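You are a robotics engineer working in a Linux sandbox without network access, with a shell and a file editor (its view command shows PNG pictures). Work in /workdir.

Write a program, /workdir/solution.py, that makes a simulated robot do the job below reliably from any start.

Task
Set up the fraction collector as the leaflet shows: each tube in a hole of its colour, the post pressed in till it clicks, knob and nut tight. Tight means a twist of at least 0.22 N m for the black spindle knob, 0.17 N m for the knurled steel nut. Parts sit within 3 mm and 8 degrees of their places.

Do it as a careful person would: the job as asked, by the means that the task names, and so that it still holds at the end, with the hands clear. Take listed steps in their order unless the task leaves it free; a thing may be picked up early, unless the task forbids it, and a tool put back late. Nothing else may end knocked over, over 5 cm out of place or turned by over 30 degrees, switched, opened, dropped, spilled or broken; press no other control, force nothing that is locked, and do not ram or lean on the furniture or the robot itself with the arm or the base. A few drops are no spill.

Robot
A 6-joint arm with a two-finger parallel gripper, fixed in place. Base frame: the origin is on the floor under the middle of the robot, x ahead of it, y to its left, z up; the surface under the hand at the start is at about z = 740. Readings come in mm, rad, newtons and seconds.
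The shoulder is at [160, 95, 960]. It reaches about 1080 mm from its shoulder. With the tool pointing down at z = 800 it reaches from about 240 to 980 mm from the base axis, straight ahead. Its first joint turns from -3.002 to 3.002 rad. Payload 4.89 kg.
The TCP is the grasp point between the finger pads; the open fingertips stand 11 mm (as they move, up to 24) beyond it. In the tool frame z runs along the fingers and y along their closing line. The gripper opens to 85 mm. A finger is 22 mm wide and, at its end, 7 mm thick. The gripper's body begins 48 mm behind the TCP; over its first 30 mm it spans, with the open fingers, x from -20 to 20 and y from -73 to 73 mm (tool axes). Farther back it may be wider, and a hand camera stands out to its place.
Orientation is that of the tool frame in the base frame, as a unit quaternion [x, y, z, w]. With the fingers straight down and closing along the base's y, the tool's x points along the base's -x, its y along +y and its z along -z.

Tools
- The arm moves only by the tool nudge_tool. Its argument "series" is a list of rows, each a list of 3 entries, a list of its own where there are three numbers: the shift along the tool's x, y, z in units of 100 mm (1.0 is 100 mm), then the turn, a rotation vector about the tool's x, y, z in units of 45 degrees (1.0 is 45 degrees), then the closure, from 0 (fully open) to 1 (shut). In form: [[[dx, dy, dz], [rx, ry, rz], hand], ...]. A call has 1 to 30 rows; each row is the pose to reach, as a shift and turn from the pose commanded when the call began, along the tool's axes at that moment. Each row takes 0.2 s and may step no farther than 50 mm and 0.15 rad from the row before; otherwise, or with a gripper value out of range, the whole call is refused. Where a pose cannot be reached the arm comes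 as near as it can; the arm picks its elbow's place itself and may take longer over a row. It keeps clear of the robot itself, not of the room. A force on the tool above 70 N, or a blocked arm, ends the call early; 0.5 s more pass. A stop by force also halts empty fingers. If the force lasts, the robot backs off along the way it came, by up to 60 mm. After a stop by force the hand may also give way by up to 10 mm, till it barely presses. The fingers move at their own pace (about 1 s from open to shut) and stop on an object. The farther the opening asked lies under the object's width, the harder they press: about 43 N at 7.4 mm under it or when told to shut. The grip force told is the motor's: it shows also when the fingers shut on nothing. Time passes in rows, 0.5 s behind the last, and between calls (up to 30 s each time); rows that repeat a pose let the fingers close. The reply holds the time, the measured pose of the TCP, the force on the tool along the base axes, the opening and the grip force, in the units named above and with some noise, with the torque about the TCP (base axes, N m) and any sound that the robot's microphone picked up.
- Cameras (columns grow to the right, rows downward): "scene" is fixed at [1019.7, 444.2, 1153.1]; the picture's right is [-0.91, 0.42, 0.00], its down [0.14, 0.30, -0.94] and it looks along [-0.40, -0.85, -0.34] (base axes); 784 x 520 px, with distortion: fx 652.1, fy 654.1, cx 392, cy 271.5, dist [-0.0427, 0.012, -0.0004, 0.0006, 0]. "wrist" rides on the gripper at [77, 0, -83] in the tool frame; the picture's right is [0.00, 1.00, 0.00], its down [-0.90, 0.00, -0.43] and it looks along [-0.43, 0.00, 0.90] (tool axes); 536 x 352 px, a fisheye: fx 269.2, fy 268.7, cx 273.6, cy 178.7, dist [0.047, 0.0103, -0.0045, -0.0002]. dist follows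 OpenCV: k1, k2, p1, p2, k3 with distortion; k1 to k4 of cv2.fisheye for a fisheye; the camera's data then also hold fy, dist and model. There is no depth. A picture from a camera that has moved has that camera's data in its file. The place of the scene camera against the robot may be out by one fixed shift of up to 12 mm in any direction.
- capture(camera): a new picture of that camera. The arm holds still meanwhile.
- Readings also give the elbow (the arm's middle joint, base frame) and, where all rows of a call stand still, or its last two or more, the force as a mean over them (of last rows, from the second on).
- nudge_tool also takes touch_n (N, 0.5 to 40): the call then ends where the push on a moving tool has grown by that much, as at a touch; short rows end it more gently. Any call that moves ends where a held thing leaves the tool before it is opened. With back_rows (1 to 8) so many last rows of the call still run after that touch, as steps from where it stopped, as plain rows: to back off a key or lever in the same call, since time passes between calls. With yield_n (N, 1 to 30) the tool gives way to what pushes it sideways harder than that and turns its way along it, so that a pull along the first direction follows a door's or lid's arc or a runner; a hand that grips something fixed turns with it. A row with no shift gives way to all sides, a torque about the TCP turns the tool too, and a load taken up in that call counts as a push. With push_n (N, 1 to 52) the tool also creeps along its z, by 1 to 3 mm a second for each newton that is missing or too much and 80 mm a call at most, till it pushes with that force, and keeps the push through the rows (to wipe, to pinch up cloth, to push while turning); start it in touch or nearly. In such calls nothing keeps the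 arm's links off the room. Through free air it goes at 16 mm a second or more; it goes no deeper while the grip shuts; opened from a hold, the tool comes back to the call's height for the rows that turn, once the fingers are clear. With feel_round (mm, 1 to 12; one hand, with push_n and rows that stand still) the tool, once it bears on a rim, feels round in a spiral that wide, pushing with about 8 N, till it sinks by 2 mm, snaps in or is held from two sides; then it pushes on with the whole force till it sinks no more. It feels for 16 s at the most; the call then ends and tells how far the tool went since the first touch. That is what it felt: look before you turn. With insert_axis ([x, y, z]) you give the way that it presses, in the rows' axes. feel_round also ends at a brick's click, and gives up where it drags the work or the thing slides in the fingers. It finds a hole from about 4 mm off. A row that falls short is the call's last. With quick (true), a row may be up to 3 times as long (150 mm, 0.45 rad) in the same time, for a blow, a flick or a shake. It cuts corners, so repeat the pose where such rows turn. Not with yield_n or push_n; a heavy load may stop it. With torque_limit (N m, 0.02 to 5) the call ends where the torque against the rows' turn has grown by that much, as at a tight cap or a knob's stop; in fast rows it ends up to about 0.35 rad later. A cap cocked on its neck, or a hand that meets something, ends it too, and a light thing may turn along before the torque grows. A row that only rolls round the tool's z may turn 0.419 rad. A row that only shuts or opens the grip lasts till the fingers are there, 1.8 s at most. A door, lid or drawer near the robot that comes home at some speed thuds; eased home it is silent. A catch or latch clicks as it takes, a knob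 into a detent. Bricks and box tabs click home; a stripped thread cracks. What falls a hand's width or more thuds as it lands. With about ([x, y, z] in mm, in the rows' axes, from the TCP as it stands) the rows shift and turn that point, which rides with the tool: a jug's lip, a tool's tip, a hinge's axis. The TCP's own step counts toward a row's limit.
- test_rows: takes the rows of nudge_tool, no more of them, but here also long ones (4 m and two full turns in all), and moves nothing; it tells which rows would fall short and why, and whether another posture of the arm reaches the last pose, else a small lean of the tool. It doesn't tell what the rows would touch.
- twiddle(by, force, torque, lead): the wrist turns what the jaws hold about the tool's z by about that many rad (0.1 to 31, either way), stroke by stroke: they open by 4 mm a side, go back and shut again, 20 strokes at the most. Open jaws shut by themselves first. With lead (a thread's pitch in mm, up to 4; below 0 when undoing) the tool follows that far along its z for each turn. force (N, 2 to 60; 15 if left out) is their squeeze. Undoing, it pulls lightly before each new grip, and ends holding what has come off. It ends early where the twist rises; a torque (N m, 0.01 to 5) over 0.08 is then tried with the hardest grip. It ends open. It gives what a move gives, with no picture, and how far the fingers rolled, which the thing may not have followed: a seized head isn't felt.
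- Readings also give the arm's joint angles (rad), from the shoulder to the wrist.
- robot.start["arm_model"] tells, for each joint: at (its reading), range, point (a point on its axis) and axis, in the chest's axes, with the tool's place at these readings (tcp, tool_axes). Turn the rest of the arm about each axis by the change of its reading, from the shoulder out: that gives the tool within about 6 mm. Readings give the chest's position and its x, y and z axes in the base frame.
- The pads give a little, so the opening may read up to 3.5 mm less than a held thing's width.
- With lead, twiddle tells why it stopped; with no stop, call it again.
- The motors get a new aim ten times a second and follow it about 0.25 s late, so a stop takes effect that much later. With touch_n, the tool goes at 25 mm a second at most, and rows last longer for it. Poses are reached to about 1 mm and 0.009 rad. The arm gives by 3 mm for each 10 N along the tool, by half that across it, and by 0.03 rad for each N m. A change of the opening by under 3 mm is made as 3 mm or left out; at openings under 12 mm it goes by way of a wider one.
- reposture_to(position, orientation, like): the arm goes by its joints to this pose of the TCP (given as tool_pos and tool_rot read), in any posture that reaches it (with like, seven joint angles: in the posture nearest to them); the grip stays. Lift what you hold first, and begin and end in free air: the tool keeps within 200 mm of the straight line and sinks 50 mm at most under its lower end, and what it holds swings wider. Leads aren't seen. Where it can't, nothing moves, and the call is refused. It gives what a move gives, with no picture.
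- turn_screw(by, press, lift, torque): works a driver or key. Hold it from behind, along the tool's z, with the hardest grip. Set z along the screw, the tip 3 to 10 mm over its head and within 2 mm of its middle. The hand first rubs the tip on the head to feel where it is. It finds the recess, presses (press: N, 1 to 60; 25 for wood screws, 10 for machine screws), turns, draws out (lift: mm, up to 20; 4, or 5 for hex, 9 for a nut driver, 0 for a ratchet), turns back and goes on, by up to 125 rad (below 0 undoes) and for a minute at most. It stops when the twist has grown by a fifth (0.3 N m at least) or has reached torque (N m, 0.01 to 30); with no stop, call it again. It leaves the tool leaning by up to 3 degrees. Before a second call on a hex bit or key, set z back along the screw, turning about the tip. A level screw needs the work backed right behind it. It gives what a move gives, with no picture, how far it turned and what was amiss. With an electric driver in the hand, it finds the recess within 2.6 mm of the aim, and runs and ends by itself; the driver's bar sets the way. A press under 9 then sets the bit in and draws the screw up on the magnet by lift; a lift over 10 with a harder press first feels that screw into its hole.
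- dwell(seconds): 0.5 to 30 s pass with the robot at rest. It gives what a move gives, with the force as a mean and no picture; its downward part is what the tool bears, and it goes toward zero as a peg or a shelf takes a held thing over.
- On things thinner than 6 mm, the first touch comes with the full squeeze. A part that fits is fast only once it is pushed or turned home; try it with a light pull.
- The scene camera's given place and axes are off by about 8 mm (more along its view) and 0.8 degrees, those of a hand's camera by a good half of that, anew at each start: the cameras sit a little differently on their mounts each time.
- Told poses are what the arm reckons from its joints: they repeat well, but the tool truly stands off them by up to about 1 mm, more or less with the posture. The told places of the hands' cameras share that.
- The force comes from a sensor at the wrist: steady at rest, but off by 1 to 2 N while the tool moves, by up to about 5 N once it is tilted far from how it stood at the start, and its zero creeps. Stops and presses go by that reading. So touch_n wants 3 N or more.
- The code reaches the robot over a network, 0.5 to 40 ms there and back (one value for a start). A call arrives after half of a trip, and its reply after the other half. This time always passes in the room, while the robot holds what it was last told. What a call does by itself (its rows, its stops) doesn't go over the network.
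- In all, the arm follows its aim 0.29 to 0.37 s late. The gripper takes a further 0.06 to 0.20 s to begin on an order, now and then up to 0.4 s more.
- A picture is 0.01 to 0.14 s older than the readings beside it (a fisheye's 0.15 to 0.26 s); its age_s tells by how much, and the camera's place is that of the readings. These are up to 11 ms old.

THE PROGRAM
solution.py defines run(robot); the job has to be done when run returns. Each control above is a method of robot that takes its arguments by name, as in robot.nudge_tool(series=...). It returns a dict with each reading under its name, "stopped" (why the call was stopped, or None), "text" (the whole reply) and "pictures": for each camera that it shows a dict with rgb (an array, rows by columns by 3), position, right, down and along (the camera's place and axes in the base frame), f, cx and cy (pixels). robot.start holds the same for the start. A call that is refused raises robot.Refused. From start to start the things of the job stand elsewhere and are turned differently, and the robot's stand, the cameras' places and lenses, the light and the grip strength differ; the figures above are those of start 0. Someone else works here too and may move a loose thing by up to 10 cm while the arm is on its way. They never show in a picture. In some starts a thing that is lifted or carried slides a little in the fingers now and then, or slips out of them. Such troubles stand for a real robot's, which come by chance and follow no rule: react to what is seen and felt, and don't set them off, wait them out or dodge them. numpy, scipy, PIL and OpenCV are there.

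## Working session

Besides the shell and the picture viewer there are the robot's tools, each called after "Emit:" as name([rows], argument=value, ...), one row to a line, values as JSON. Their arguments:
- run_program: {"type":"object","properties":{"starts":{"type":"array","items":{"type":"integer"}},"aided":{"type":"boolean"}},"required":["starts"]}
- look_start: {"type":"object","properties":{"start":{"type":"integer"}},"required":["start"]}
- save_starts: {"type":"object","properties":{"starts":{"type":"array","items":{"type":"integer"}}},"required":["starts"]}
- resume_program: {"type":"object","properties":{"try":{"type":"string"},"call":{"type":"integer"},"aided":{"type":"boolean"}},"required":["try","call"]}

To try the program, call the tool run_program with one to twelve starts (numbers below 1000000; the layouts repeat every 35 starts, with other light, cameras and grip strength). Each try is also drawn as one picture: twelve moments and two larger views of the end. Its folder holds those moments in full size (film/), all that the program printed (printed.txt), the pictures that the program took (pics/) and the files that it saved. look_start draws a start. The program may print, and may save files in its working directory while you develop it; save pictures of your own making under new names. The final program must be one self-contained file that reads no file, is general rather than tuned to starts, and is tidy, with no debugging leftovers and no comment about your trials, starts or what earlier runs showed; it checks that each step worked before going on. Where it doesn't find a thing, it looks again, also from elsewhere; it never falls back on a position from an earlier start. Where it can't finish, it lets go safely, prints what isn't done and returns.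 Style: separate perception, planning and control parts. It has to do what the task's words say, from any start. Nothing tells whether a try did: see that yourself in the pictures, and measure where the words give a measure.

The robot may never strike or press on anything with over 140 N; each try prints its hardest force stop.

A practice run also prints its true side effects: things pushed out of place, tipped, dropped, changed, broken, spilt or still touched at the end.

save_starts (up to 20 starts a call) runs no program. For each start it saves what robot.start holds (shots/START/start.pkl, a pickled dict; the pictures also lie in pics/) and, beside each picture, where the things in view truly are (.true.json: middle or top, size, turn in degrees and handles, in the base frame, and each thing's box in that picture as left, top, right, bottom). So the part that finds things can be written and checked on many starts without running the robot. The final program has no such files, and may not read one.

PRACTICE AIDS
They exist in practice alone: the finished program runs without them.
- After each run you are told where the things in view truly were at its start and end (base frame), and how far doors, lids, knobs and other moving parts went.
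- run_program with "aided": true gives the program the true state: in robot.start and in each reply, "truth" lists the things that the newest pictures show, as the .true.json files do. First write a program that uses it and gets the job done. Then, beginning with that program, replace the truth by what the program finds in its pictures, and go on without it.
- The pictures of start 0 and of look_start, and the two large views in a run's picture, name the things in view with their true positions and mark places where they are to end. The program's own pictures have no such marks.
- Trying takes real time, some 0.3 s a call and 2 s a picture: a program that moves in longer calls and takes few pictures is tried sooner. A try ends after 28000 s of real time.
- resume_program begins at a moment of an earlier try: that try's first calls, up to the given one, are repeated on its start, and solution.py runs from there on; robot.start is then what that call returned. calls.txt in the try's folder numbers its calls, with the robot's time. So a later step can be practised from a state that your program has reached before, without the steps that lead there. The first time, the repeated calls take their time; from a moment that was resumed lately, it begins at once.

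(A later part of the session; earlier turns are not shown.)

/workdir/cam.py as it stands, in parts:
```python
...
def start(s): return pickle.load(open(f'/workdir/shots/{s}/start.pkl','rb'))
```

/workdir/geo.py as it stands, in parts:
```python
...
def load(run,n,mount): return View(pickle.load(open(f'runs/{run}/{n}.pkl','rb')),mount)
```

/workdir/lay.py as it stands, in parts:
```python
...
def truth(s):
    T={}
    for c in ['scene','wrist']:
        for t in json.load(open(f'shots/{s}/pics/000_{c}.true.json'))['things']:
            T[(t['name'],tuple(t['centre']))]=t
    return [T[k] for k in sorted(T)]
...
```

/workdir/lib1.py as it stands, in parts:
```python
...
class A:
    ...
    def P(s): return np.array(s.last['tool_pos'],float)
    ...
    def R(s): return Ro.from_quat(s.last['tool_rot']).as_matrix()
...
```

View /workdir/pics/a.png

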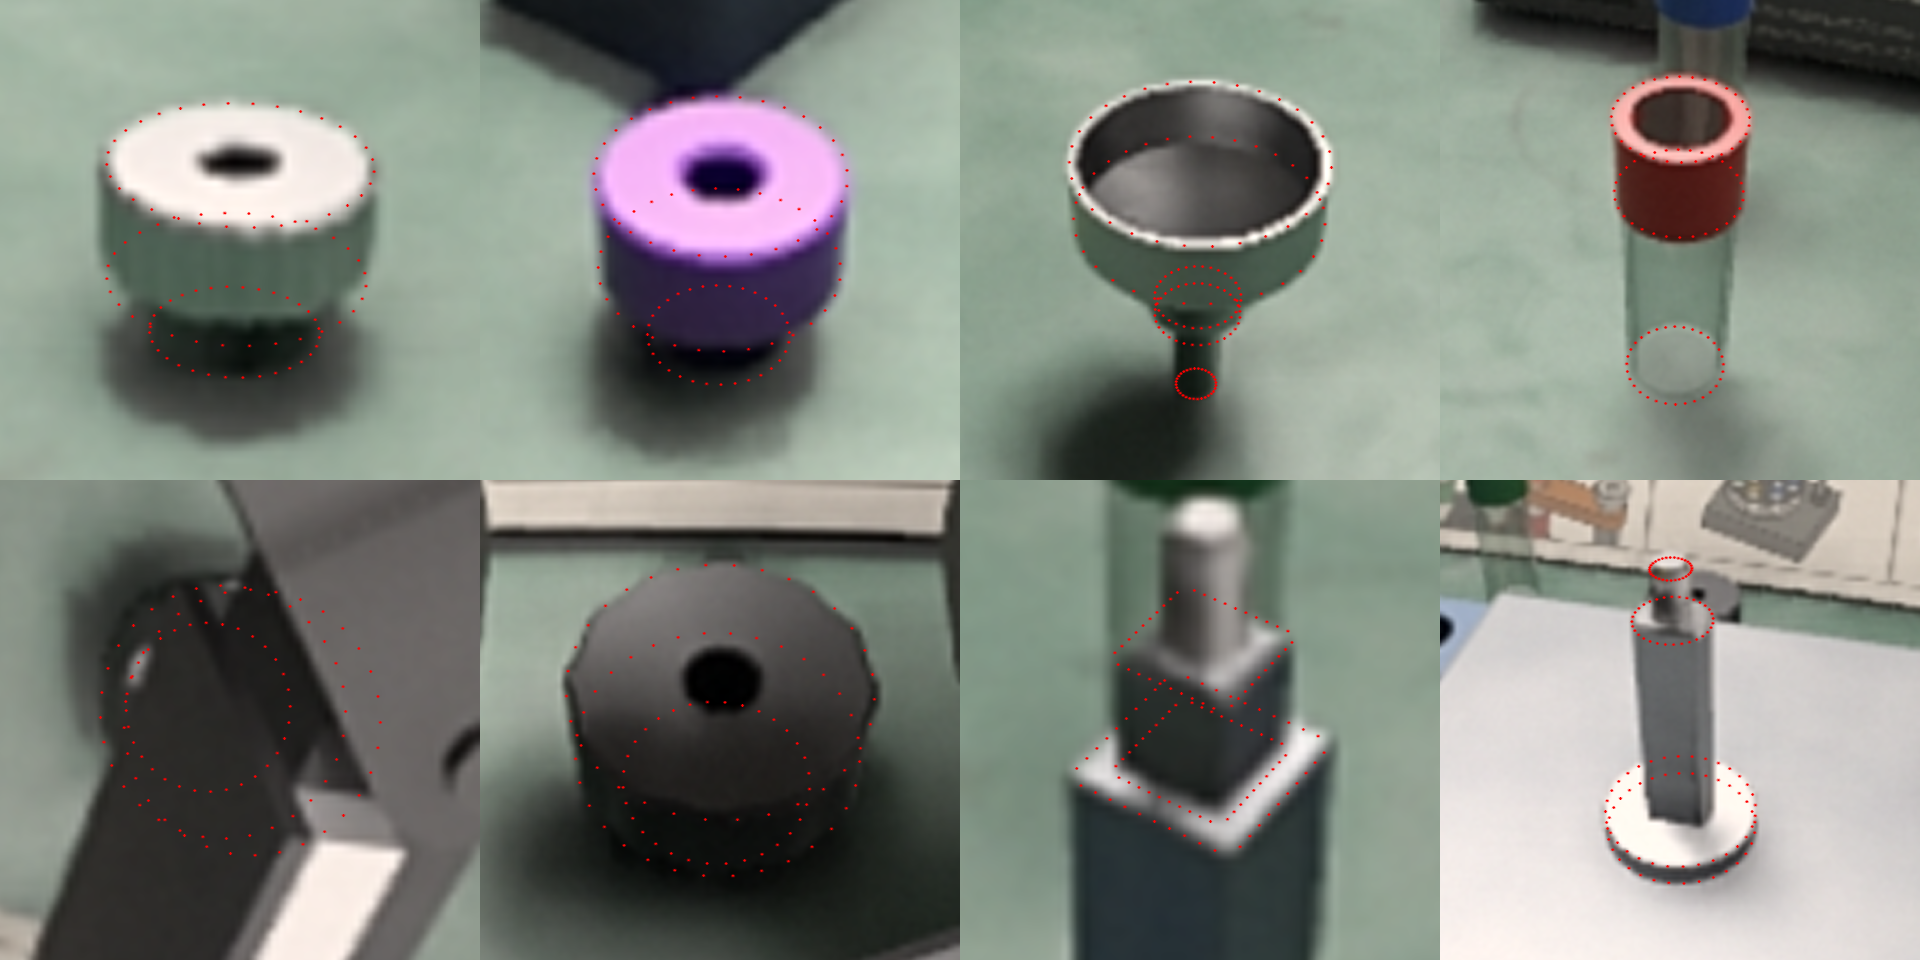

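```bash
cd /workdir; ls; cat geo.py; cat lib1.py; cat lay.py; cat cam.py
```

```text
cam.py
geo.py
lay.py
lay2.py
lib0.py
lib1.py
m1.py
m2.py
m3.py
m4.py
m5.py
m6.py
mont.py
mount0.npy
pics
runs
shots
solution.py
start0
v1.py
v2.py
v3.py
import numpy as np,cv2,pickle
from scipy.spatial.transform import Rotation as Ro
from scipy.optimize import least_squares
from scipy.ndimage import map_coordinates
class View:
    def __init__(s,p,mount):
        s.p=p;s.rgb=p['rgb'];s.mount=mount
        U,_,V=np.linalg.svd(np.array([p['right'],p['down'],p['along']],float));s.A0=U@V;s.o0=np.array(p['position'],float)
        s.img=cv2.GaussianBlur(s.rgb.astype(np.float32),(0,0),0.6)
    def pose(s,m=None):
        m=s.mount if m is None else m
        return s.o0+m[:3]@s.A0,Ro.from_rotvec(m[3:6]).as_matrix()@s.A0
    def project(s,X,m=None):
        o,A=s.pose(m);c=(X-o)@A.T
        r=np.hypot(c[...,0],c[...,1])+1e-9;t=np.arctan2(r,c[...,2]);k=s.p['dist'];t2=t*t
        d=t*(1+t2*(k[0]+t2*(k[1]+t2*(k[2]+t2*k[3]))))/r
        m=s.mount if m is None else m
        sc=1+m[6] if len(m)>6 else 1
        return np.stack([s.p['f']*sc*d*c[...,0]+s.p['cx'],s.p['fy']*sc*d*c[...,1]+s.p['cy']],-1)
    def sample(s,uv):
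        u=uv.astype(np.float32);sh=u.shape[:-1];u=u.reshape(sh[0],-1,2)
        return np.stack([map_coordinates(s.img[...,c],[u[...,1],u[...,0]],order=1,mode='nearest') for c in range(3)],-1).reshape(*sh,3)
    def plane(s,c,z,half,res,yaw=0):
        g=np.arange(-half,half,res);x,y=np.meshgrid(g,-g);cs,sn=np.cos(yaw),np.sin(yaw)
        uv=s.project(np.stack([c[0]+cs*x-sn*y,c[1]+sn*x+cs*y,x*0+z],-1)).astype(np.float32)
        return cv2.remap(s.rgb,uv[...,0],uv[...,1],cv2.INTER_CUBIC)
    def edges(s,X,T,reach):
        uv=s.project(X);t=s.project(X+0.1*T)-uv;t/=np.linalg.norm(t,axis=1)[:,None]+1e-12;n=np.c_[t[:,1],-t[:,0]]
        o=np.arange(-reach-1,reach+1.01,0.25)
        pr=s.sample(uv[:,None]+o[None,:,None]*n[:,None])
        g=np.linalg.norm(pr[:,4:]-pr[:,:-4],axis=2);o=o[2:-2]
        pk=(g[:,1:-1]>=g[:,:-2])&(g[:,1:-1]>g[:,2:])
        sc=g[:,1:-1]*pk*np.exp(-0.5*(o[1:-1]/reach)**2);i=sc.argmax(1)+1;r=np.arange(len(i))
        a,b,c=g[r,i-1],g[r,i],g[r,i+1];off=o[i]+0.125*(a-c)/np.minimum(a-2*b+c,-1e-6)
        h,w=s.rgb.shape[:2]
        ok=(sc.max(1)>8)&(uv[:,0]>4)&(uv[:,0]<w-5)&(uv[:,1]>4)&(uv[:,1]<h-5)&~((uv[:,1]>222)&(np.abs(uv[:,0]-274)>75))
        return uv+off[:,None]*n,n,ok
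def circle(r,z,c=(0,0),n=32,a0=0,a1=2*np.pi):
    a=a0+(np.arange(n)+.5)/n*(a1-a0)
    return np.c_[c[0]+r*np.cos(a),c[1]+r*np.sin(a),a*0+z],np.c_[-np.sin(a),np.cos(a),a*0]
def seg(p,q,n=10):
    p,q=np.array(p,float),np.array(q,float);t=(np.arange(n)+1)/(n+1)
    return p+t[:,None]*(q-p),np.tile((q-p)/np.linalg.norm(q-p),(n,1))
def rect(w,h,z,c=(0,0),n=10):
    P=[(c[0]+sx*w/2,c[1]+sy*h/2,z) for sx,sy in((-1,-1),(1,-1),(1,1),(-1,1))]
    return cat([seg(P[i],P[(i+1)%4],n) for i in range(4)])
def cat(L): return np.vstack([a for a,b in L]),np.vstack([b for a,b in L])
def place(XT,x,y,yaw,z=740):
    R=Ro.from_rotvec([0,0,yaw]).as_matrix();return XT[0]@R.T+[x,y,z],XT[1]@R.T
def fit(views,model,p0,reaches=(4,3,2,1.5,1.5),mount=None,prior=None):
    names=list(p0);p=np.array([p0[k] for k in names],float);k=len(p)
    if mount is not None: p=np.r_[p,mount]
    for reach in reaches:
        if mount is not None: mount[:]=p[k:]
        X,T=model(**dict(zip(names,p[:k])));E=[v.edges(X,T,reach) for v in views]
        def res(q,split=False):
            X,_=model(**dict(zip(names,q[:k])))
            r=[((v.project(X,q[k:] if mount is not None else None)-e)*n).sum(1)[ok] for v,(e,n,ok) in zip(views,E)]
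            return r if split else np.concatenate(r+[(q[:k]-np.array(list(p0.values())))*0.02])
        p=least_squares(res,p,loss='cauchy',f_scale=max(.3,reach/5),x_scale='jac').x
    if mount is not None: mount[:]=p[k:]
    print({n:round(float(v),3) for n,v in zip(names,p)},'med',[round(float(np.median(np.abs(r))),2) for r in res(p,True) if len(r)])
    return dict(zip(names,p[:k]))
def draw(views,X,size=330,half=None):
    out=[]
    for v in views:
        uv=v.project(X);c=(uv.min(0)+uv.max(0))/2;h=half or (uv.max(0)-uv.min(0)).max()/2*1.3+8;s=size/2/h
        M=np.array([[-s,0,size/2+s*c[0]],[0,-s,size/2+s*c[1]]])
        im=cv2.warpAffine(v.rgb[:,:,::-1],M,(size,size),flags=cv2.INTER_CUBIC)
        for q in uv@M[:,:2].T+M[:,2]: cv2.circle(im,(int(q[0]*8),int(q[1]*8)),6,(0,0,255),-1,cv2.LINE_AA,3)
        out.append(im)
    return out
def sheet(ims,cols,name='pics/a.png'):
    ims=list(ims)
    while len(ims)%cols: ims.append(ims[0]*0)
    cv2.imwrite(name,np.vstack([np.hstack(ims[i:i+cols]) for i in range(0,len(ims),cols)]))
def load(run,n,mount): return View(pickle.load(open(f'runs/{run}/{n}.pkl','rb')),mount)
import numpy as np, cv2, pickle
from scipy.spatial.transform import Rotation as Ro
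def hand_axes(h,tilt=0.):
    c,s=np.cos(h),np.sin(h)
    return np.array([[-c,-s,0],[-s,c,0],[0,0,-1.]]).T@Ro.from_rotvec([0,-tilt,0]).as_matrix()
def tip(w): return 24.5-57+np.sqrt(57**2-(w/2-5.2)**2)
KEEP=('stop','sound','click','touch','twist','turn','felt','sank','roll','slid','left')
class A:
    def __init__(s,robot,hand=0):
        s.r=robot;s.last=robot.start;s.hand=hand
    @property
    def P(s): return np.array(s.last['tool_pos'],float)
    @property
    def R(s): return Ro.from_quat(s.last['tool_rot']).as_matrix()
    def say(s,tag):
        l=s.last;std=('t','tool_pos','tool_rot','ft_force','wrist_torque','grip_width','grip_force','joint angles','elbow',"joints allow a turn about the tool's z of",'chest position','chest axes')
        print(tag,'t',l['t'],np.round(s.P-[0,0,740],1).tolist(),'F',l['ft_force'],'T',l['wrist_torque'],'w',l['grip_width'],l['grip_force'],[x for x in l['text'].split('\n') if x.split(':')[0] not in std])
    def go(s,P,R=None,w=None,step=45,ang=0.14,hold=0,tag=None,**k):
        R=s.R if R is None else R
        if w is not None: s.hand=float(np.clip(1-w/85,0,1))
        while True:
            d=s.R.T@(np.array(P)-s.P);v=Ro.from_matrix(s.R.T@R).as_rotvec()
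            n=int(max(1,np.ceil(np.linalg.norm(d)/step),np.ceil(np.linalg.norm(v)/ang)))
            rows=[[(d*i/n/100).tolist(),(v*i/n/(np.pi/4)).tolist(),s.hand] for i in range(1,n+1)]
            done=len(rows)+hold<=30
            rows=rows+[rows[-1]]*hold if done else rows[:25]
            s.last=s.r.nudge_tool(series=rows,**k)
            if done or s.last['stopped'] or 'short' in s.last['text']:break
        if tag or s.last['stopped'] or 'short' in s.last['text']: s.say(tag)
    def grip(s,w,tag=None):
        s.hand=float(np.clip(1-w/85,0,1));s.last=s.r.nudge_tool(series=[[[0,0,0],[0,0,0],s.hand]]*2)
        if tag: s.say(tag)
    def cap(s,name,camera='wrist'):
        p=s.r.capture(camera=camera)['pictures'][camera]
        pickle.dump({**p,'tool_pos':s.P,'tool_rot':s.R,'w':s.last['grip_width']},open(name+'.pkl','wb'))
    def over(s,xy,h,z,w=None,safe=980):
        if s.P[2]<safe-5: s.go([*s.P[:2],safe])
        s.go([*xy,safe],hand_axes(h),w=w);s.go([*xy,z+4],hand_axes(h));s.go([*xy,z],hand_axes(h),hold=2)
    def pick(s,n,xy,h,top,tipz,w,sq=6):
        s.over(xy,h,740+top+tip(w)+12,w=w+14);s.cap(n+'_pre')
        s.go([*xy,740+tipz+tip(w)],hand_axes(h),step=15);s.grip(w-sq,n+' grip')
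        s.go(s.P+[0,0,40],step=15,hold=2);s.cap(n+'_held')
import json,pickle,numpy as np
def truth(s):
    T={}
    for c in ['scene','wrist']:
        for t in json.load(open(f'shots/{s}/pics/000_{c}.true.json'))['things']:
            T[(t['name'],tuple(t['centre']))]=t
    return [T[k] for k in sorted(T)]
if __name__=='__main__':
  import cv2
  ims=[]
  for s in range(35):
    d=pickle.load(open(f'shots/{s}/start.pkl','rb'))
    T=truth(s)
    dr=[t for t in T if 'drive' in t['name']][0]
    po=[t for t in T if 'post' in t['name']][0]
    odd=[(t['name'],t['centre'],t['tilt'],t['foot_top_z']) for t in T if t['tilt'] or (t['foot_top_z'][0]!=740 and 'post' not in t['name'])]
    print(s,dr['centre'],dr['yaw'],dr['size'],'post',po['yaw'],po['foot_top_z'],'maxr',int(max(np.hypot(*t['centre'][:2]) for t in T)),'minr',int(min(np.hypot(*t['centre'][:2]) for t in T)),''.join(t['name'][0] for t in T if 'collection' in t['name']),odd)
import numpy as np,cv2,json,pickle
def rays(p,uv):
    uv=np.asarray(uv,float).reshape(-1,1,2)
    K=np.array([[p['f'],0,p['cx']],[0,p['fy'],p['cy']],[0,0,1.]])
    D=np.asarray(p['dist'],float)
    n=(cv2.fisheye.undistortPoints(uv,K,D) if p['model']=='fisheye' else cv2.undistortPoints(uv,K,D)).reshape(-1,2)
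    R=np.array([p['right'],p['down'],p['along']],float)
    return np.c_[n,np.ones(len(n))]@R
def onz(p,uv,z):
    d=rays(p,uv);o=np.array(p['position'],float)
    return o+d*((z-o[2])/d[:,2])[:,None]
def proj(p,X):
    R=np.array([p['right'],p['down'],p['along']],float)
    c=(np.asarray(X,float).reshape(-1,3)-p['position'])@R.T
    K=np.array([[p['f'],0,p['cx']],[0,p['fy'],p['cy']],[0,0,1.]])
    D=np.asarray(p['dist'],float)
    if p['model']=='fisheye': return cv2.fisheye.projectPoints(c.reshape(-1,1,3),np.zeros(3),np.zeros(3),K,D)[0].reshape(-1,2)
    return cv2.projectPoints(c,np.zeros(3),np.zeros(3),K,D)[0].reshape(-1,2)
def start(s): return pickle.load(open(f'/workdir/shots/{s}/start.pkl','rb'))
```

View /workdir/start0/pics/000_scene.png

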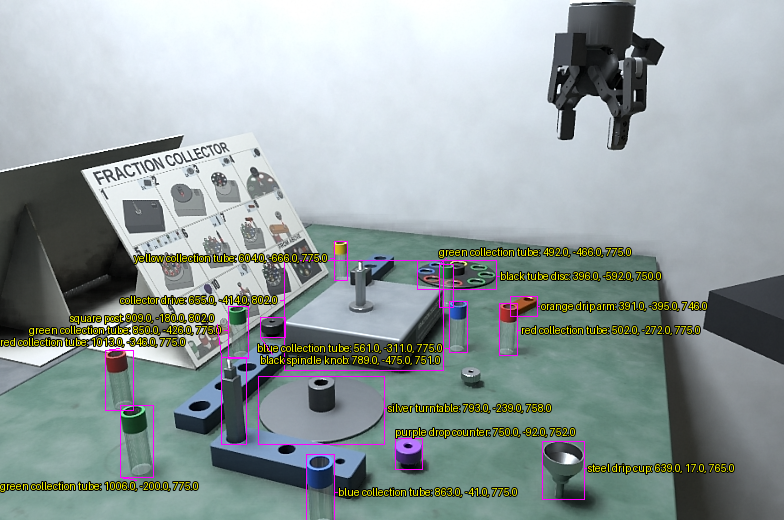

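View /workdir/start0/pics/000_wrist.png

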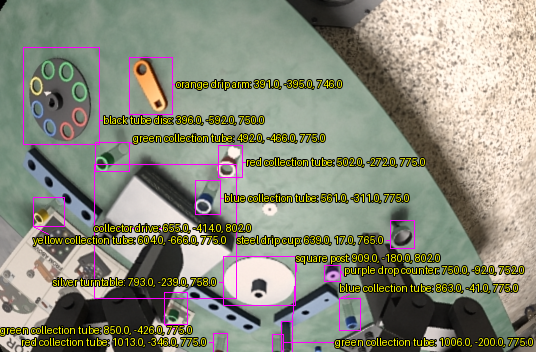

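```bash
cd /workdir; python3 -c "
import cv2,numpy as np
ims=[cv2.resize(cv2.imread(f'shots/{s}/pics/000_scene.png'),(392,260),interpolation=cv2.INTER_AREA) for s in range(1,21)]
cv2.imwrite('pics/a.png',np.vstack([np.hstack(ims[i:i+4]) for i in range(0,20,4)]))
"; python3 lay.py | cut -c1-220; cat shots/0/pics/000_wrist.true.json | head -c 1500
```

```text
0 [655.0, -414.0, 802.0] -135.0 [210.0, 177.0, 124.0] post -135.0 [744.0, 860.0] maxr 1070 minr 555 bbgggrry []
1 [486.0, 443.0, 802.0] -45.0 [210.0, 177.0, 124.0] post -48.0 [744.0, 860.0] maxr 997 minr 405 bbgggrry []
2 [514.0, -556.0, 802.0] -135.0 [210.0, 177.0, 124.0] post -135.0 [744.0, 860.0] maxr 1025 minr 540 bbgggrry []
3 [415.0, 655.0, 802.0] -45.0 [210.0, 177.0, 124.0] post -45.0 [744.0, 860.0] maxr 1010 minr 560 bbgggrry []
4 [698.0, 372.0, 802.0] -45.0 [210.0, 177.0, 124.0] post -43.0 [744.0, 860.0] maxr 966 minr 509 bbgggrry []
5 [514.0, -556.0, 802.0] -135.0 [210.0, 177.0, 124.0] post -135.0 [744.0, 860.0] maxr 991 minr 528 bbgggrry []
6 [657.0, 70.0, 802.0] -90.0 [210.0, 177.0, 124.0] post -95.0 [744.0, 860.0] maxr 893 minr 423 bbgggrry []
7 [657.0, -230.0, 802.0] -90.0 [210.0, 177.0, 124.0] post -91.0 [744.0, 860.0] maxr 986 minr 401 bbgggrry [('blue collection tube', [774.0, -13.0, 779.0], 0, [744.0, 814.0]), ('yellow collection tube', [814.0, -427.0, 77
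8 [514.0, -556.0, 802.0] -135.0 [210.0, 177.0, 124.0] post -148.0 [744.0, 860.0] maxr 1004 minr 512 bbgggrry [('blue collection tube', [479.0, -723.0, 779.0], 0, [744.0, 814.0])]
9 [780.0, 164.0, 802.0] 178.0 [210.0, 177.0, 124.0] post -89.0 [744.0, 860.0] maxr 1019 minr 514 bbgggrr []
10 [657.0, 170.0, 802.0] -90.0 [210.0, 177.0, 124.0] post -100.0 [744.0, 860.0] maxr 946 minr 407 bbgggrry []
11 [486.0, 514.0, 802.0] -45.0 [210.0, 177.0, 124.0] post -44.0 [744.0, 860.0] maxr 992 minr 462 bbgggrry []
12 [757.0, -230.0, 802.0] -90.0 [210.0, 177.0, 124.0] post -91.0 [744.0, 860.0] maxr 1050 minr 514 bbgggrry []
13 [627.0, 301.0, 802.0] -45.0 [210.0, 177.0, 124.0] post -40.0 [744.0, 860.0] maxr 863 minr 490 bbgggrry []
14 [707.0, 170.0, 802.0] -90.0 [210.0, 177.0, 124.0] post -90.0 [744.0, 860.0] maxr 1051 minr 500 bbgggrry []
15 [627.0, 372.0, 802.0] -45.0 [210.0, 177.0, 124.0] post -45.0 [744.0, 860.0] maxr 1004 minr 505 bbgggrry []
16 [772.0, 21.0, 802.0] -90.0 [210.0, 177.0, 124.0] post -92.0 [744.0, 860.0] maxr 1037 minr 611 bbgggrry [('blue collection tube', [895.0, -135.0, 779.0], 0, [744.0, 814.0]), ('green collection tube', [900.0, 162.0, 779
17 [585.0, -414.0, 802.0] -135.0 [210.0, 177.0, 124.0] post -131.0 [744.0, 860.0] maxr 889 minr 479 bbgggrry []
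18 [707.0, 170.0, 802.0] -90.0 [210.0, 177.0, 124.0] post -106.0 [744.0, 860.0] maxr 1024 minr 483 bbgggrry [('purple drop counter', [517.0, 571.0, 752.0], 180, [740.0, 765.0])]
19 [485.0, 584.0, 802.0] -45.0 [210.0, 177.0, 124.0] post -50.0 [744.0, 860.0] maxr 1015 minr 472 bbgggrry []
20 [698.0, 231.0, 802.0] -45.0 [210.0, 177.0, 124.0] post -43.0 [744.0, 860.0] maxr 1013 minr 449 bbgggrry []
21 [707.0, 70.0, 802.0] -90.0 [210.0, 177.0, 124.0] post -90.0 [744.0, 860.0] maxr 965 minr 438 bbgggrry []
22 [657.0, 20.0, 802.0] -90.0 [210.0, 177.0, 124.0] post -100.0 [744.0, 860.0] maxr 948 minr 425 bbgggrry []
23 [657.0, -130.0, 802.0] -90.0 [210.0, 177.0, 124.0] post -90.0 [744.0, 860.0] maxr 954 minr 458 bbgggrry []
24 [707.0, 20.0, 802.0] -90.0 [210.0, 177.0, 124.0] post -88.0 [744.0, 860.0] maxr 924 minr 446 bbgggrry []
25 [549.0, -521.0, 802.0] -135.0 [210.0, 177.0, 124.0] post -135.0 [744.0, 860.0] maxr 994 minr 463 bbgggrry []
26 [415.0, 514.0, 802.0] -45.0 [210.0, 177.0, 124.0] post -29.0 [744.0, 860.0] maxr 892 minr 445 bbgggrry [('blue collection tube', [773.0, 343.0, 751.0], 90, [737.0, 764.0]), ('purple drop counter', [69.0, 834.0, 752.0]
27 [486.0, 514.0, 802.0] -45.0 [210.0, 177.0, 124.0] post -47.0 [744.0, 860.0] maxr 978 minr 492 bbgggrry []
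28 [450.0, 620.0, 802.0] -45.0 [210.0, 177.0, 124.0] post -24.0 [744.0, 860.0] maxr 998 minr 512 bbgggrry []
29 [657.0, -330.0, 802.0] -90.0 [210.0, 177.0, 124.0] post -100.0 [744.0, 860.0] maxr 1066 minr 368 bbgggrry []
30 [486.0, 514.0, 802.0] -45.0 [210.0, 177.0, 124.0] post -45.0 [744.0, 860.0] maxr 914 minr 478 bbgggrry []
31 [704.0, -235.0, 802.0] -178.0 [210.0, 177.0, 124.0] post -108.0 [744.0, 860.0] maxr 998 minr 492 bbgggrry [('red collection tube', [750.0, -476.0, 779.0], 0, [744.0, 814.0])]
32 [514.0, -556.0, 802.0] -135.0 [210.0, 177.0, 124.0] post -139.0 [744.0, 860.0] maxr 1029 minr 496 bbgggrry []
33 [707.0, 120.0, 802.0] -90.0 [210.0, 177.0, 124.0] post -91.0 [744.0, 860.0] maxr 1029 minr 515 bbgggrry []
34 [707.0, -180.0, 802.0] -90.0 [210.0, 177.0, 124.0] post -90.0 [744.0, 860.0] maxr 957 minr 462 bbgggrry []
{"time_s": 0.0, "things": [{"name": "collector drive", "centre": [655.0, -414.0, 802.0], "size": [210.0, 177.0, 124.0], "yaw": -135.0, "tilt": 0, "foot_top_z": [740.0, 864.0], "box": [94, 164, 236, 298]}, {"name": "silver turntable", "centre": [793.0, -239.0, 758.0], "size": [152.0, 152.0, 36.0], "yaw": -138.0, "tilt": 0, "foot_top_z": [740.0, 776.0], "box": [223, 256, 295, 305]}, {"name": "black tube disc", "centre": [396.0, -592.0, 750.0], "size": [152.0, 152.0, 20.0], "yaw": -36.0, "tilt": 0, "foot_top_z": [740.0, 760.0], "box": [23, 47, 99, 144]}, {"name": "red collection tube", "centre": [1013.0, -346.0, 775.0], "size": [22.0, 22.0, 70.0], "yaw": -49.0, "tilt": 0, "foot_top_z": [740.0, 810.0], "box": [213, 333, 227, 355]}, {"name": "red collection tube", "centre": [502.0, -272.0, 775.0], "size": [22.0, 22.0, 70.0], "yaw": 9.0, "tilt": 0, "foot_top_z": [740.0, 810.0], "box": [218, 145, 242, 177]}, {"name": "green collection tube", "centre": [1006.0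, -200.0, 775.0], "size": [22.0, 22.0, 70.0], "yaw": 166.0, "tilt": 0, "foot_top_z": [740.0, 810.0], "box": [272, 334, 283, 362]}, {"name": "green collection tube", "centre": [492.0, -466.0, 775.0], "size": [22.0, 22.0, 70.0], "yaw": 161.0, "tilt": 0, "foot_top_z": [740.0, 810.0], "box": [95, 142, 129, 171]}, {"name": "green collection tube", "centre": [850.0, -426.0, 775.0], "size": [22.0, 22.0, 70.0], "yaw": 140.0, "tilt": 0, "foot_top_z": [740.0, 810.0], "box": [164, 292, 187, 324]}, {"name": "yellow collection tube", "centre
```

View /workdir/pics/a.png

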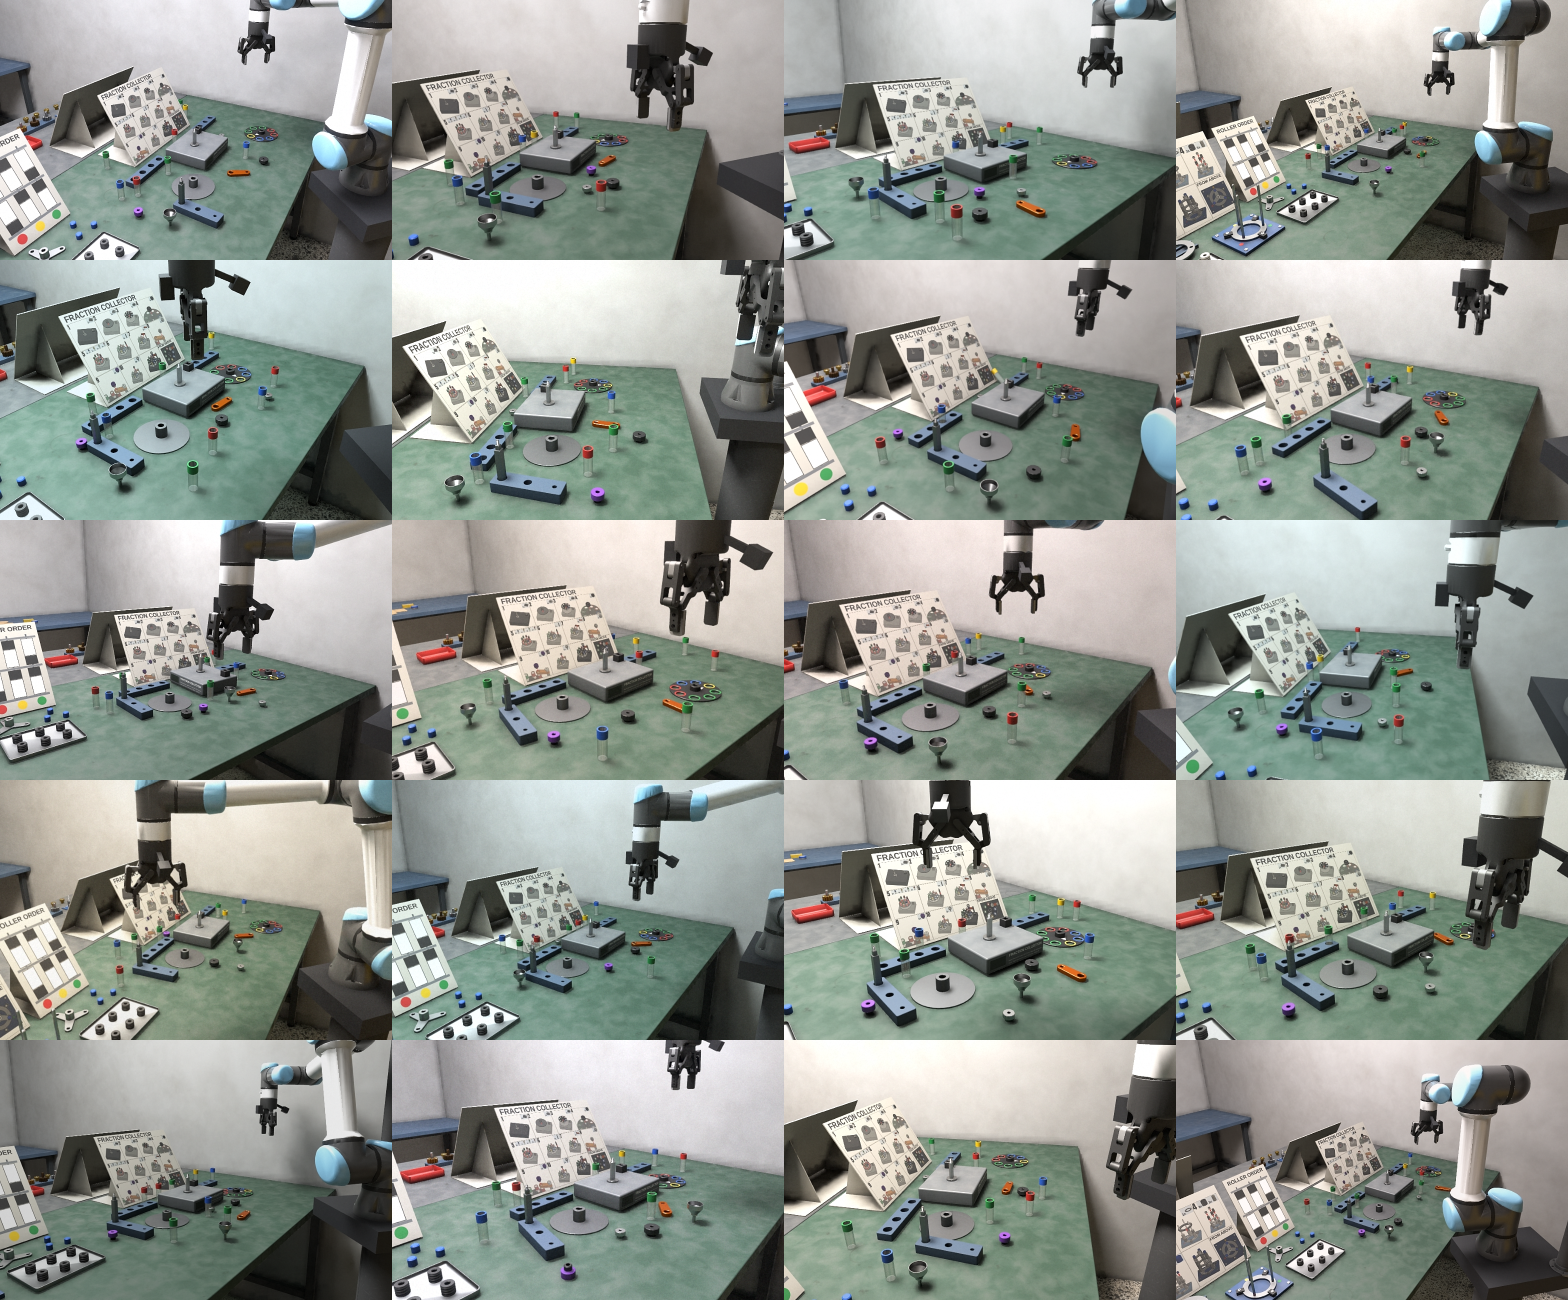

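```bash
cd /workdir; python3 -c "
import pickle,numpy as np
from lay import truth
from scipy.spatial.transform import Rotation as Ro
for s in range(35):
    d=pickle.load(open(f'shots/{s}/start.pkl','rb'))
    T=truth(s);P=np.array(d['tool_pos']);R=Ro.from_quat(d['tool_rot']).as_matrix()
    b=lambda c:np.degrees(np.arctan2(c[1],c[0]-60))
    B=[b(t['centre'])-b(P) for t in T]
    dr=[t for t in T if 'drive' in t['name']][0];di=[t for t in T if 'disc' in t['name']][0]
    print(s,P.round(),'rho',int(np.hypot(P[0]-60,P[1])),'head',int(np.degrees(np.arctan2(-R[1,0],-R[0,0]))),'b',int(b(P)),'drive',int(b(dr['centre'])-b(P)),'disc',int(b(di['centre'])-b(P)),int(np.hypot(di['centre'][0]-60,di['centre'][1])),'rng',int(min(B)),int(max(B)),d['chest position'],d['arm_model']['joints'][0]['point'] if 'joints' in d['arm_model'] else '')
print(d['arm_model']);print(d.keys());print({k:v for k,v in d['pictures']['wrist'].items() if k!='rgb'})
"
```

```text
0 [ 441. -209. 1053.] rho 434 head 0 b -28 drive -6 disc -31 680 rng -31 30 [0.1, -0.0, 960.1] 
1 [ 524.  198. 1096.] rho 504 head 0 b 23 drive 22 disc -10 525 rng -10 63 [-0.0, -0.0, 960.0] 
2 [ 514.  -18. 1007.] rho 453 head 0 b -2 drive -48 disc -70 717 rng -70 -11 [0.1, -0.1, 960.0] 
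3 [ 535.  268. 1001.] rho 545 head 0 b 29 drive 32 disc 10 549 rng 4 66 [-0.1, -0.1, 960.1] 
4 [ 579.  127. 1046.] rho 534 head 0 b 13 drive 16 disc -4 699 rng -4 56 [-0.0, -0.1, 960.0] 
5 [ 542. -173. 1069.] rho 512 head 0 b -19 drive -30 disc -48 731 rng -54 4 [0.0, -0.1, 960.0] 
6 [ 234.  509. 1100.] rho 537 head 0 b 71 drive -64 disc -93 552 rng -100 -22 [0.1, -0.0, 959.9] 
7 [ 437. -228. 1050.] rho 440 head 0 b -31 drive 10 disc -13 685 rng -13 53 [0.1, 0.2, 959.9] 
8 [ 268. -448. 1034.] rho 493 head 0 b -65 drive 14 disc -9 651 rng -9 46 [-0.2, 0.0, 959.9] 
9 [ 339.  474. 1012.] rho 549 head 0 b 59 drive -46 disc -72 656 rng -72 -20 [0.2, -0.2, 959.9] 
10 [ 219.  416. 1053.] rho 445 head 0 b 69 drive -53 disc -66 387 rng -91 -14 [-0.0, 0.0, 960.1] 
11 [ 386.  380. 1006.] rho 501 head 0 b 49 drive 1 disc -22 610 rng -30 36 [0.0, -0.1, 959.9] 
12 [ 412.  204. 1012.] rho 407 head 0 b 30 drive -48 disc -67 742 rng -68 -11 [-0.1, 0.1, 960.0] 
13 [ 109.  609. 1099.] rho 611 head 0 b 85 drive -57 disc -86 562 rng -86 -17 [0.1, 0.0, 960.0] 
14 [ 416.  360. 1036.] rho 506 head 0 b 45 drive -30 disc -56 497 rng -58 -4 [-0.2, 0.0, 960.0] 
15 [ 396.  443. 1046.] rho 556 head 0 b 52 drive -19 disc -38 716 rng -45 14 [0.1, 0.0, 959.9] 
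16 [ 332.  337. 1021.] rho 433 head 0 b 51 drive -49 disc -74 632 rng -74 -17 [-0.0, -0.1, 960.0] 
17 [ 207. -582. 1002.] rho 600 head 0 b -75 drive 37 disc 15 614 rng 11 72 [-0.1, -0.0, 959.8] 
18 [ 554.   84. 1072.] rho 501 head 0 b 9 drive 5 disc -13 606 rng -27 41 [-0.3, 0.0, 959.9] 
19 [-161.  607. 1023.] rho 645 head 0 b 110 drive -56 disc -83 604 rng -83 -24 [0.1, 0.0, 959.8] 
20 [ 568.   98. 1047.] rho 517 head 0 b 10 drive 8 disc -14 823 rng -15 48 [0.1, 0.0, 960.2] 
21 [ 462.  -32. 1012.] rho 403 head 0 b -4 drive 10 disc -19 550 rng -19 48 [-0.0, -0.1, 960.0] 
22 [5.610e+02 1.000e+00 1.051e+03] rho 501 head 0 b 0 drive 1 disc -21 582 rng -21 43 [0.0, -0.0, 960.1] 
23 [ 524. -318. 1056.] rho 562 head 0 b -34 drive 22 disc -6 569 rng -6 60 [0.1, -0.0, 959.8] 
24 [ 506.  158. 1076.] rho 473 head 0 b 19 drive -17 disc -46 614 rng -47 20 [0.0, 0.1, 959.9] 
25 [ 414. -203. 1089.] rho 408 head 0 b -29 drive -16 disc -44 562 rng -44 16 [-0.2, -0.2, 959.9] 
26 [ 407.  193. 1073.] rho 397 head 0 b 29 drive 26 disc -8 541 rng -8 71 [-0.2, -0.0, 960.1] 
27 [-113.  427. 1027.] rho 460 head 0 b 112 drive -61 disc -91 530 rng -91 -23 [0.0, -0.0, 960.0] 
28 [ 385.  217. 1080.] rho 391 head 0 b 33 drive 24 disc -1 568 rng -1 59 [-0.2, 0.1, 959.9] 
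29 [ 353. -523. 1081.] rho 599 head 0 b -60 drive 31 disc 6 742 rng 6 64 [-0.1, -0.1, 960.1] 
30 [ 305.  544. 1005.] rho 596 head 0 b 65 drive -15 disc -35 639 rng -47 24 [0.1, -0.1, 960.1] 
31 [ 560.  -32. 1105.] rho 500 head 0 b -3 drive -16 disc -44 706 rng -44 19 [-0.2, -0.0, 960.0] 
32 [ 557.  -76. 1052.] rho 502 head 0 b -8 drive -42 disc -66 693 rng -66 -4 [-0.0, -0.0, 960.0] 
33 [ 549.  175. 1104.] rho 519 head 0 b 19 drive -9 disc -29 603 rng -37 27 [-0.1, -0.0, 960.0] 
34 [ 500.  218. 1102.] rho 491 head 0 b 26 drive -41 disc -65 658 rng -65 -4 [-0.0, -0.0, 959.8] 
{'at': [0.18431, -0.03979, 0.0, 1.71444, 1.67517, 1.57097, 0.18396], 'range': [[-2.96706, 2.96706], [-1.65806, 1.95477], [0.0, 0.0], [0.03491, 2.86234], [-1.15192, 4.76475], [-2.96706, 2.96706], [-3.05433, 3.05433]], 'point': [[60.0, 0.0, 0.0], [34.7, 135.7, 0.0], [34.7, 135.7, 0.0], [42.1, 3.8, 424.7], [425.4, 75.2, 384.0], [402.1, 200.1, 384.0], [500.5, 218.4, 284.1]], 'axis': [[0.0, 0.0, 1.0], [-0.1832, 0.9831, 0.0], [0.0, 0.0, 0.0], [-0.1832, 0.9831, 0.0], [0.1832, -0.9831, 0.0], [-0.9831, -0.1832, -0.0005], [0.0006, -0.0001, -1.0]], 'slides': [False, False, False, False, False, False, False], 'tcp': [500.5, 218.4, 142.0], 'tool_axes': [[-1.0, -0.0003, -0.0006], [-0.0003, 1.0, -0.0001], [0.0006, -0.0001, -1.0]]}
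dict_keys(['stopped', 'text', 't', 'tool_pos', 'tool_rot', 'ft_force', 'wrist_torque', 'grip_width', 'grip_force', 'joint angles', 'elbow', 'chest position', 'chest axes', 'pictures', 'arm_model'])
{'position': array([ 422.7,  218. , 1184.6]), 'right': array([2.0e-04, 1.0e+00, 1.6e-03]), 'down': array([ 9.024e-01, -9.000e-04,  4.310e-01]), 'along': array([ 0.431 ,  0.0014, -0.9024]), 'f': 269.2, 'cx': 273.6, 'cy': 178.7, 'fy': 268.7, 'dist': array([ 0.047 ,  0.0103, -0.0045, -0.0002]), 'model': 'fisheye', 'age_s': 0.228}
```

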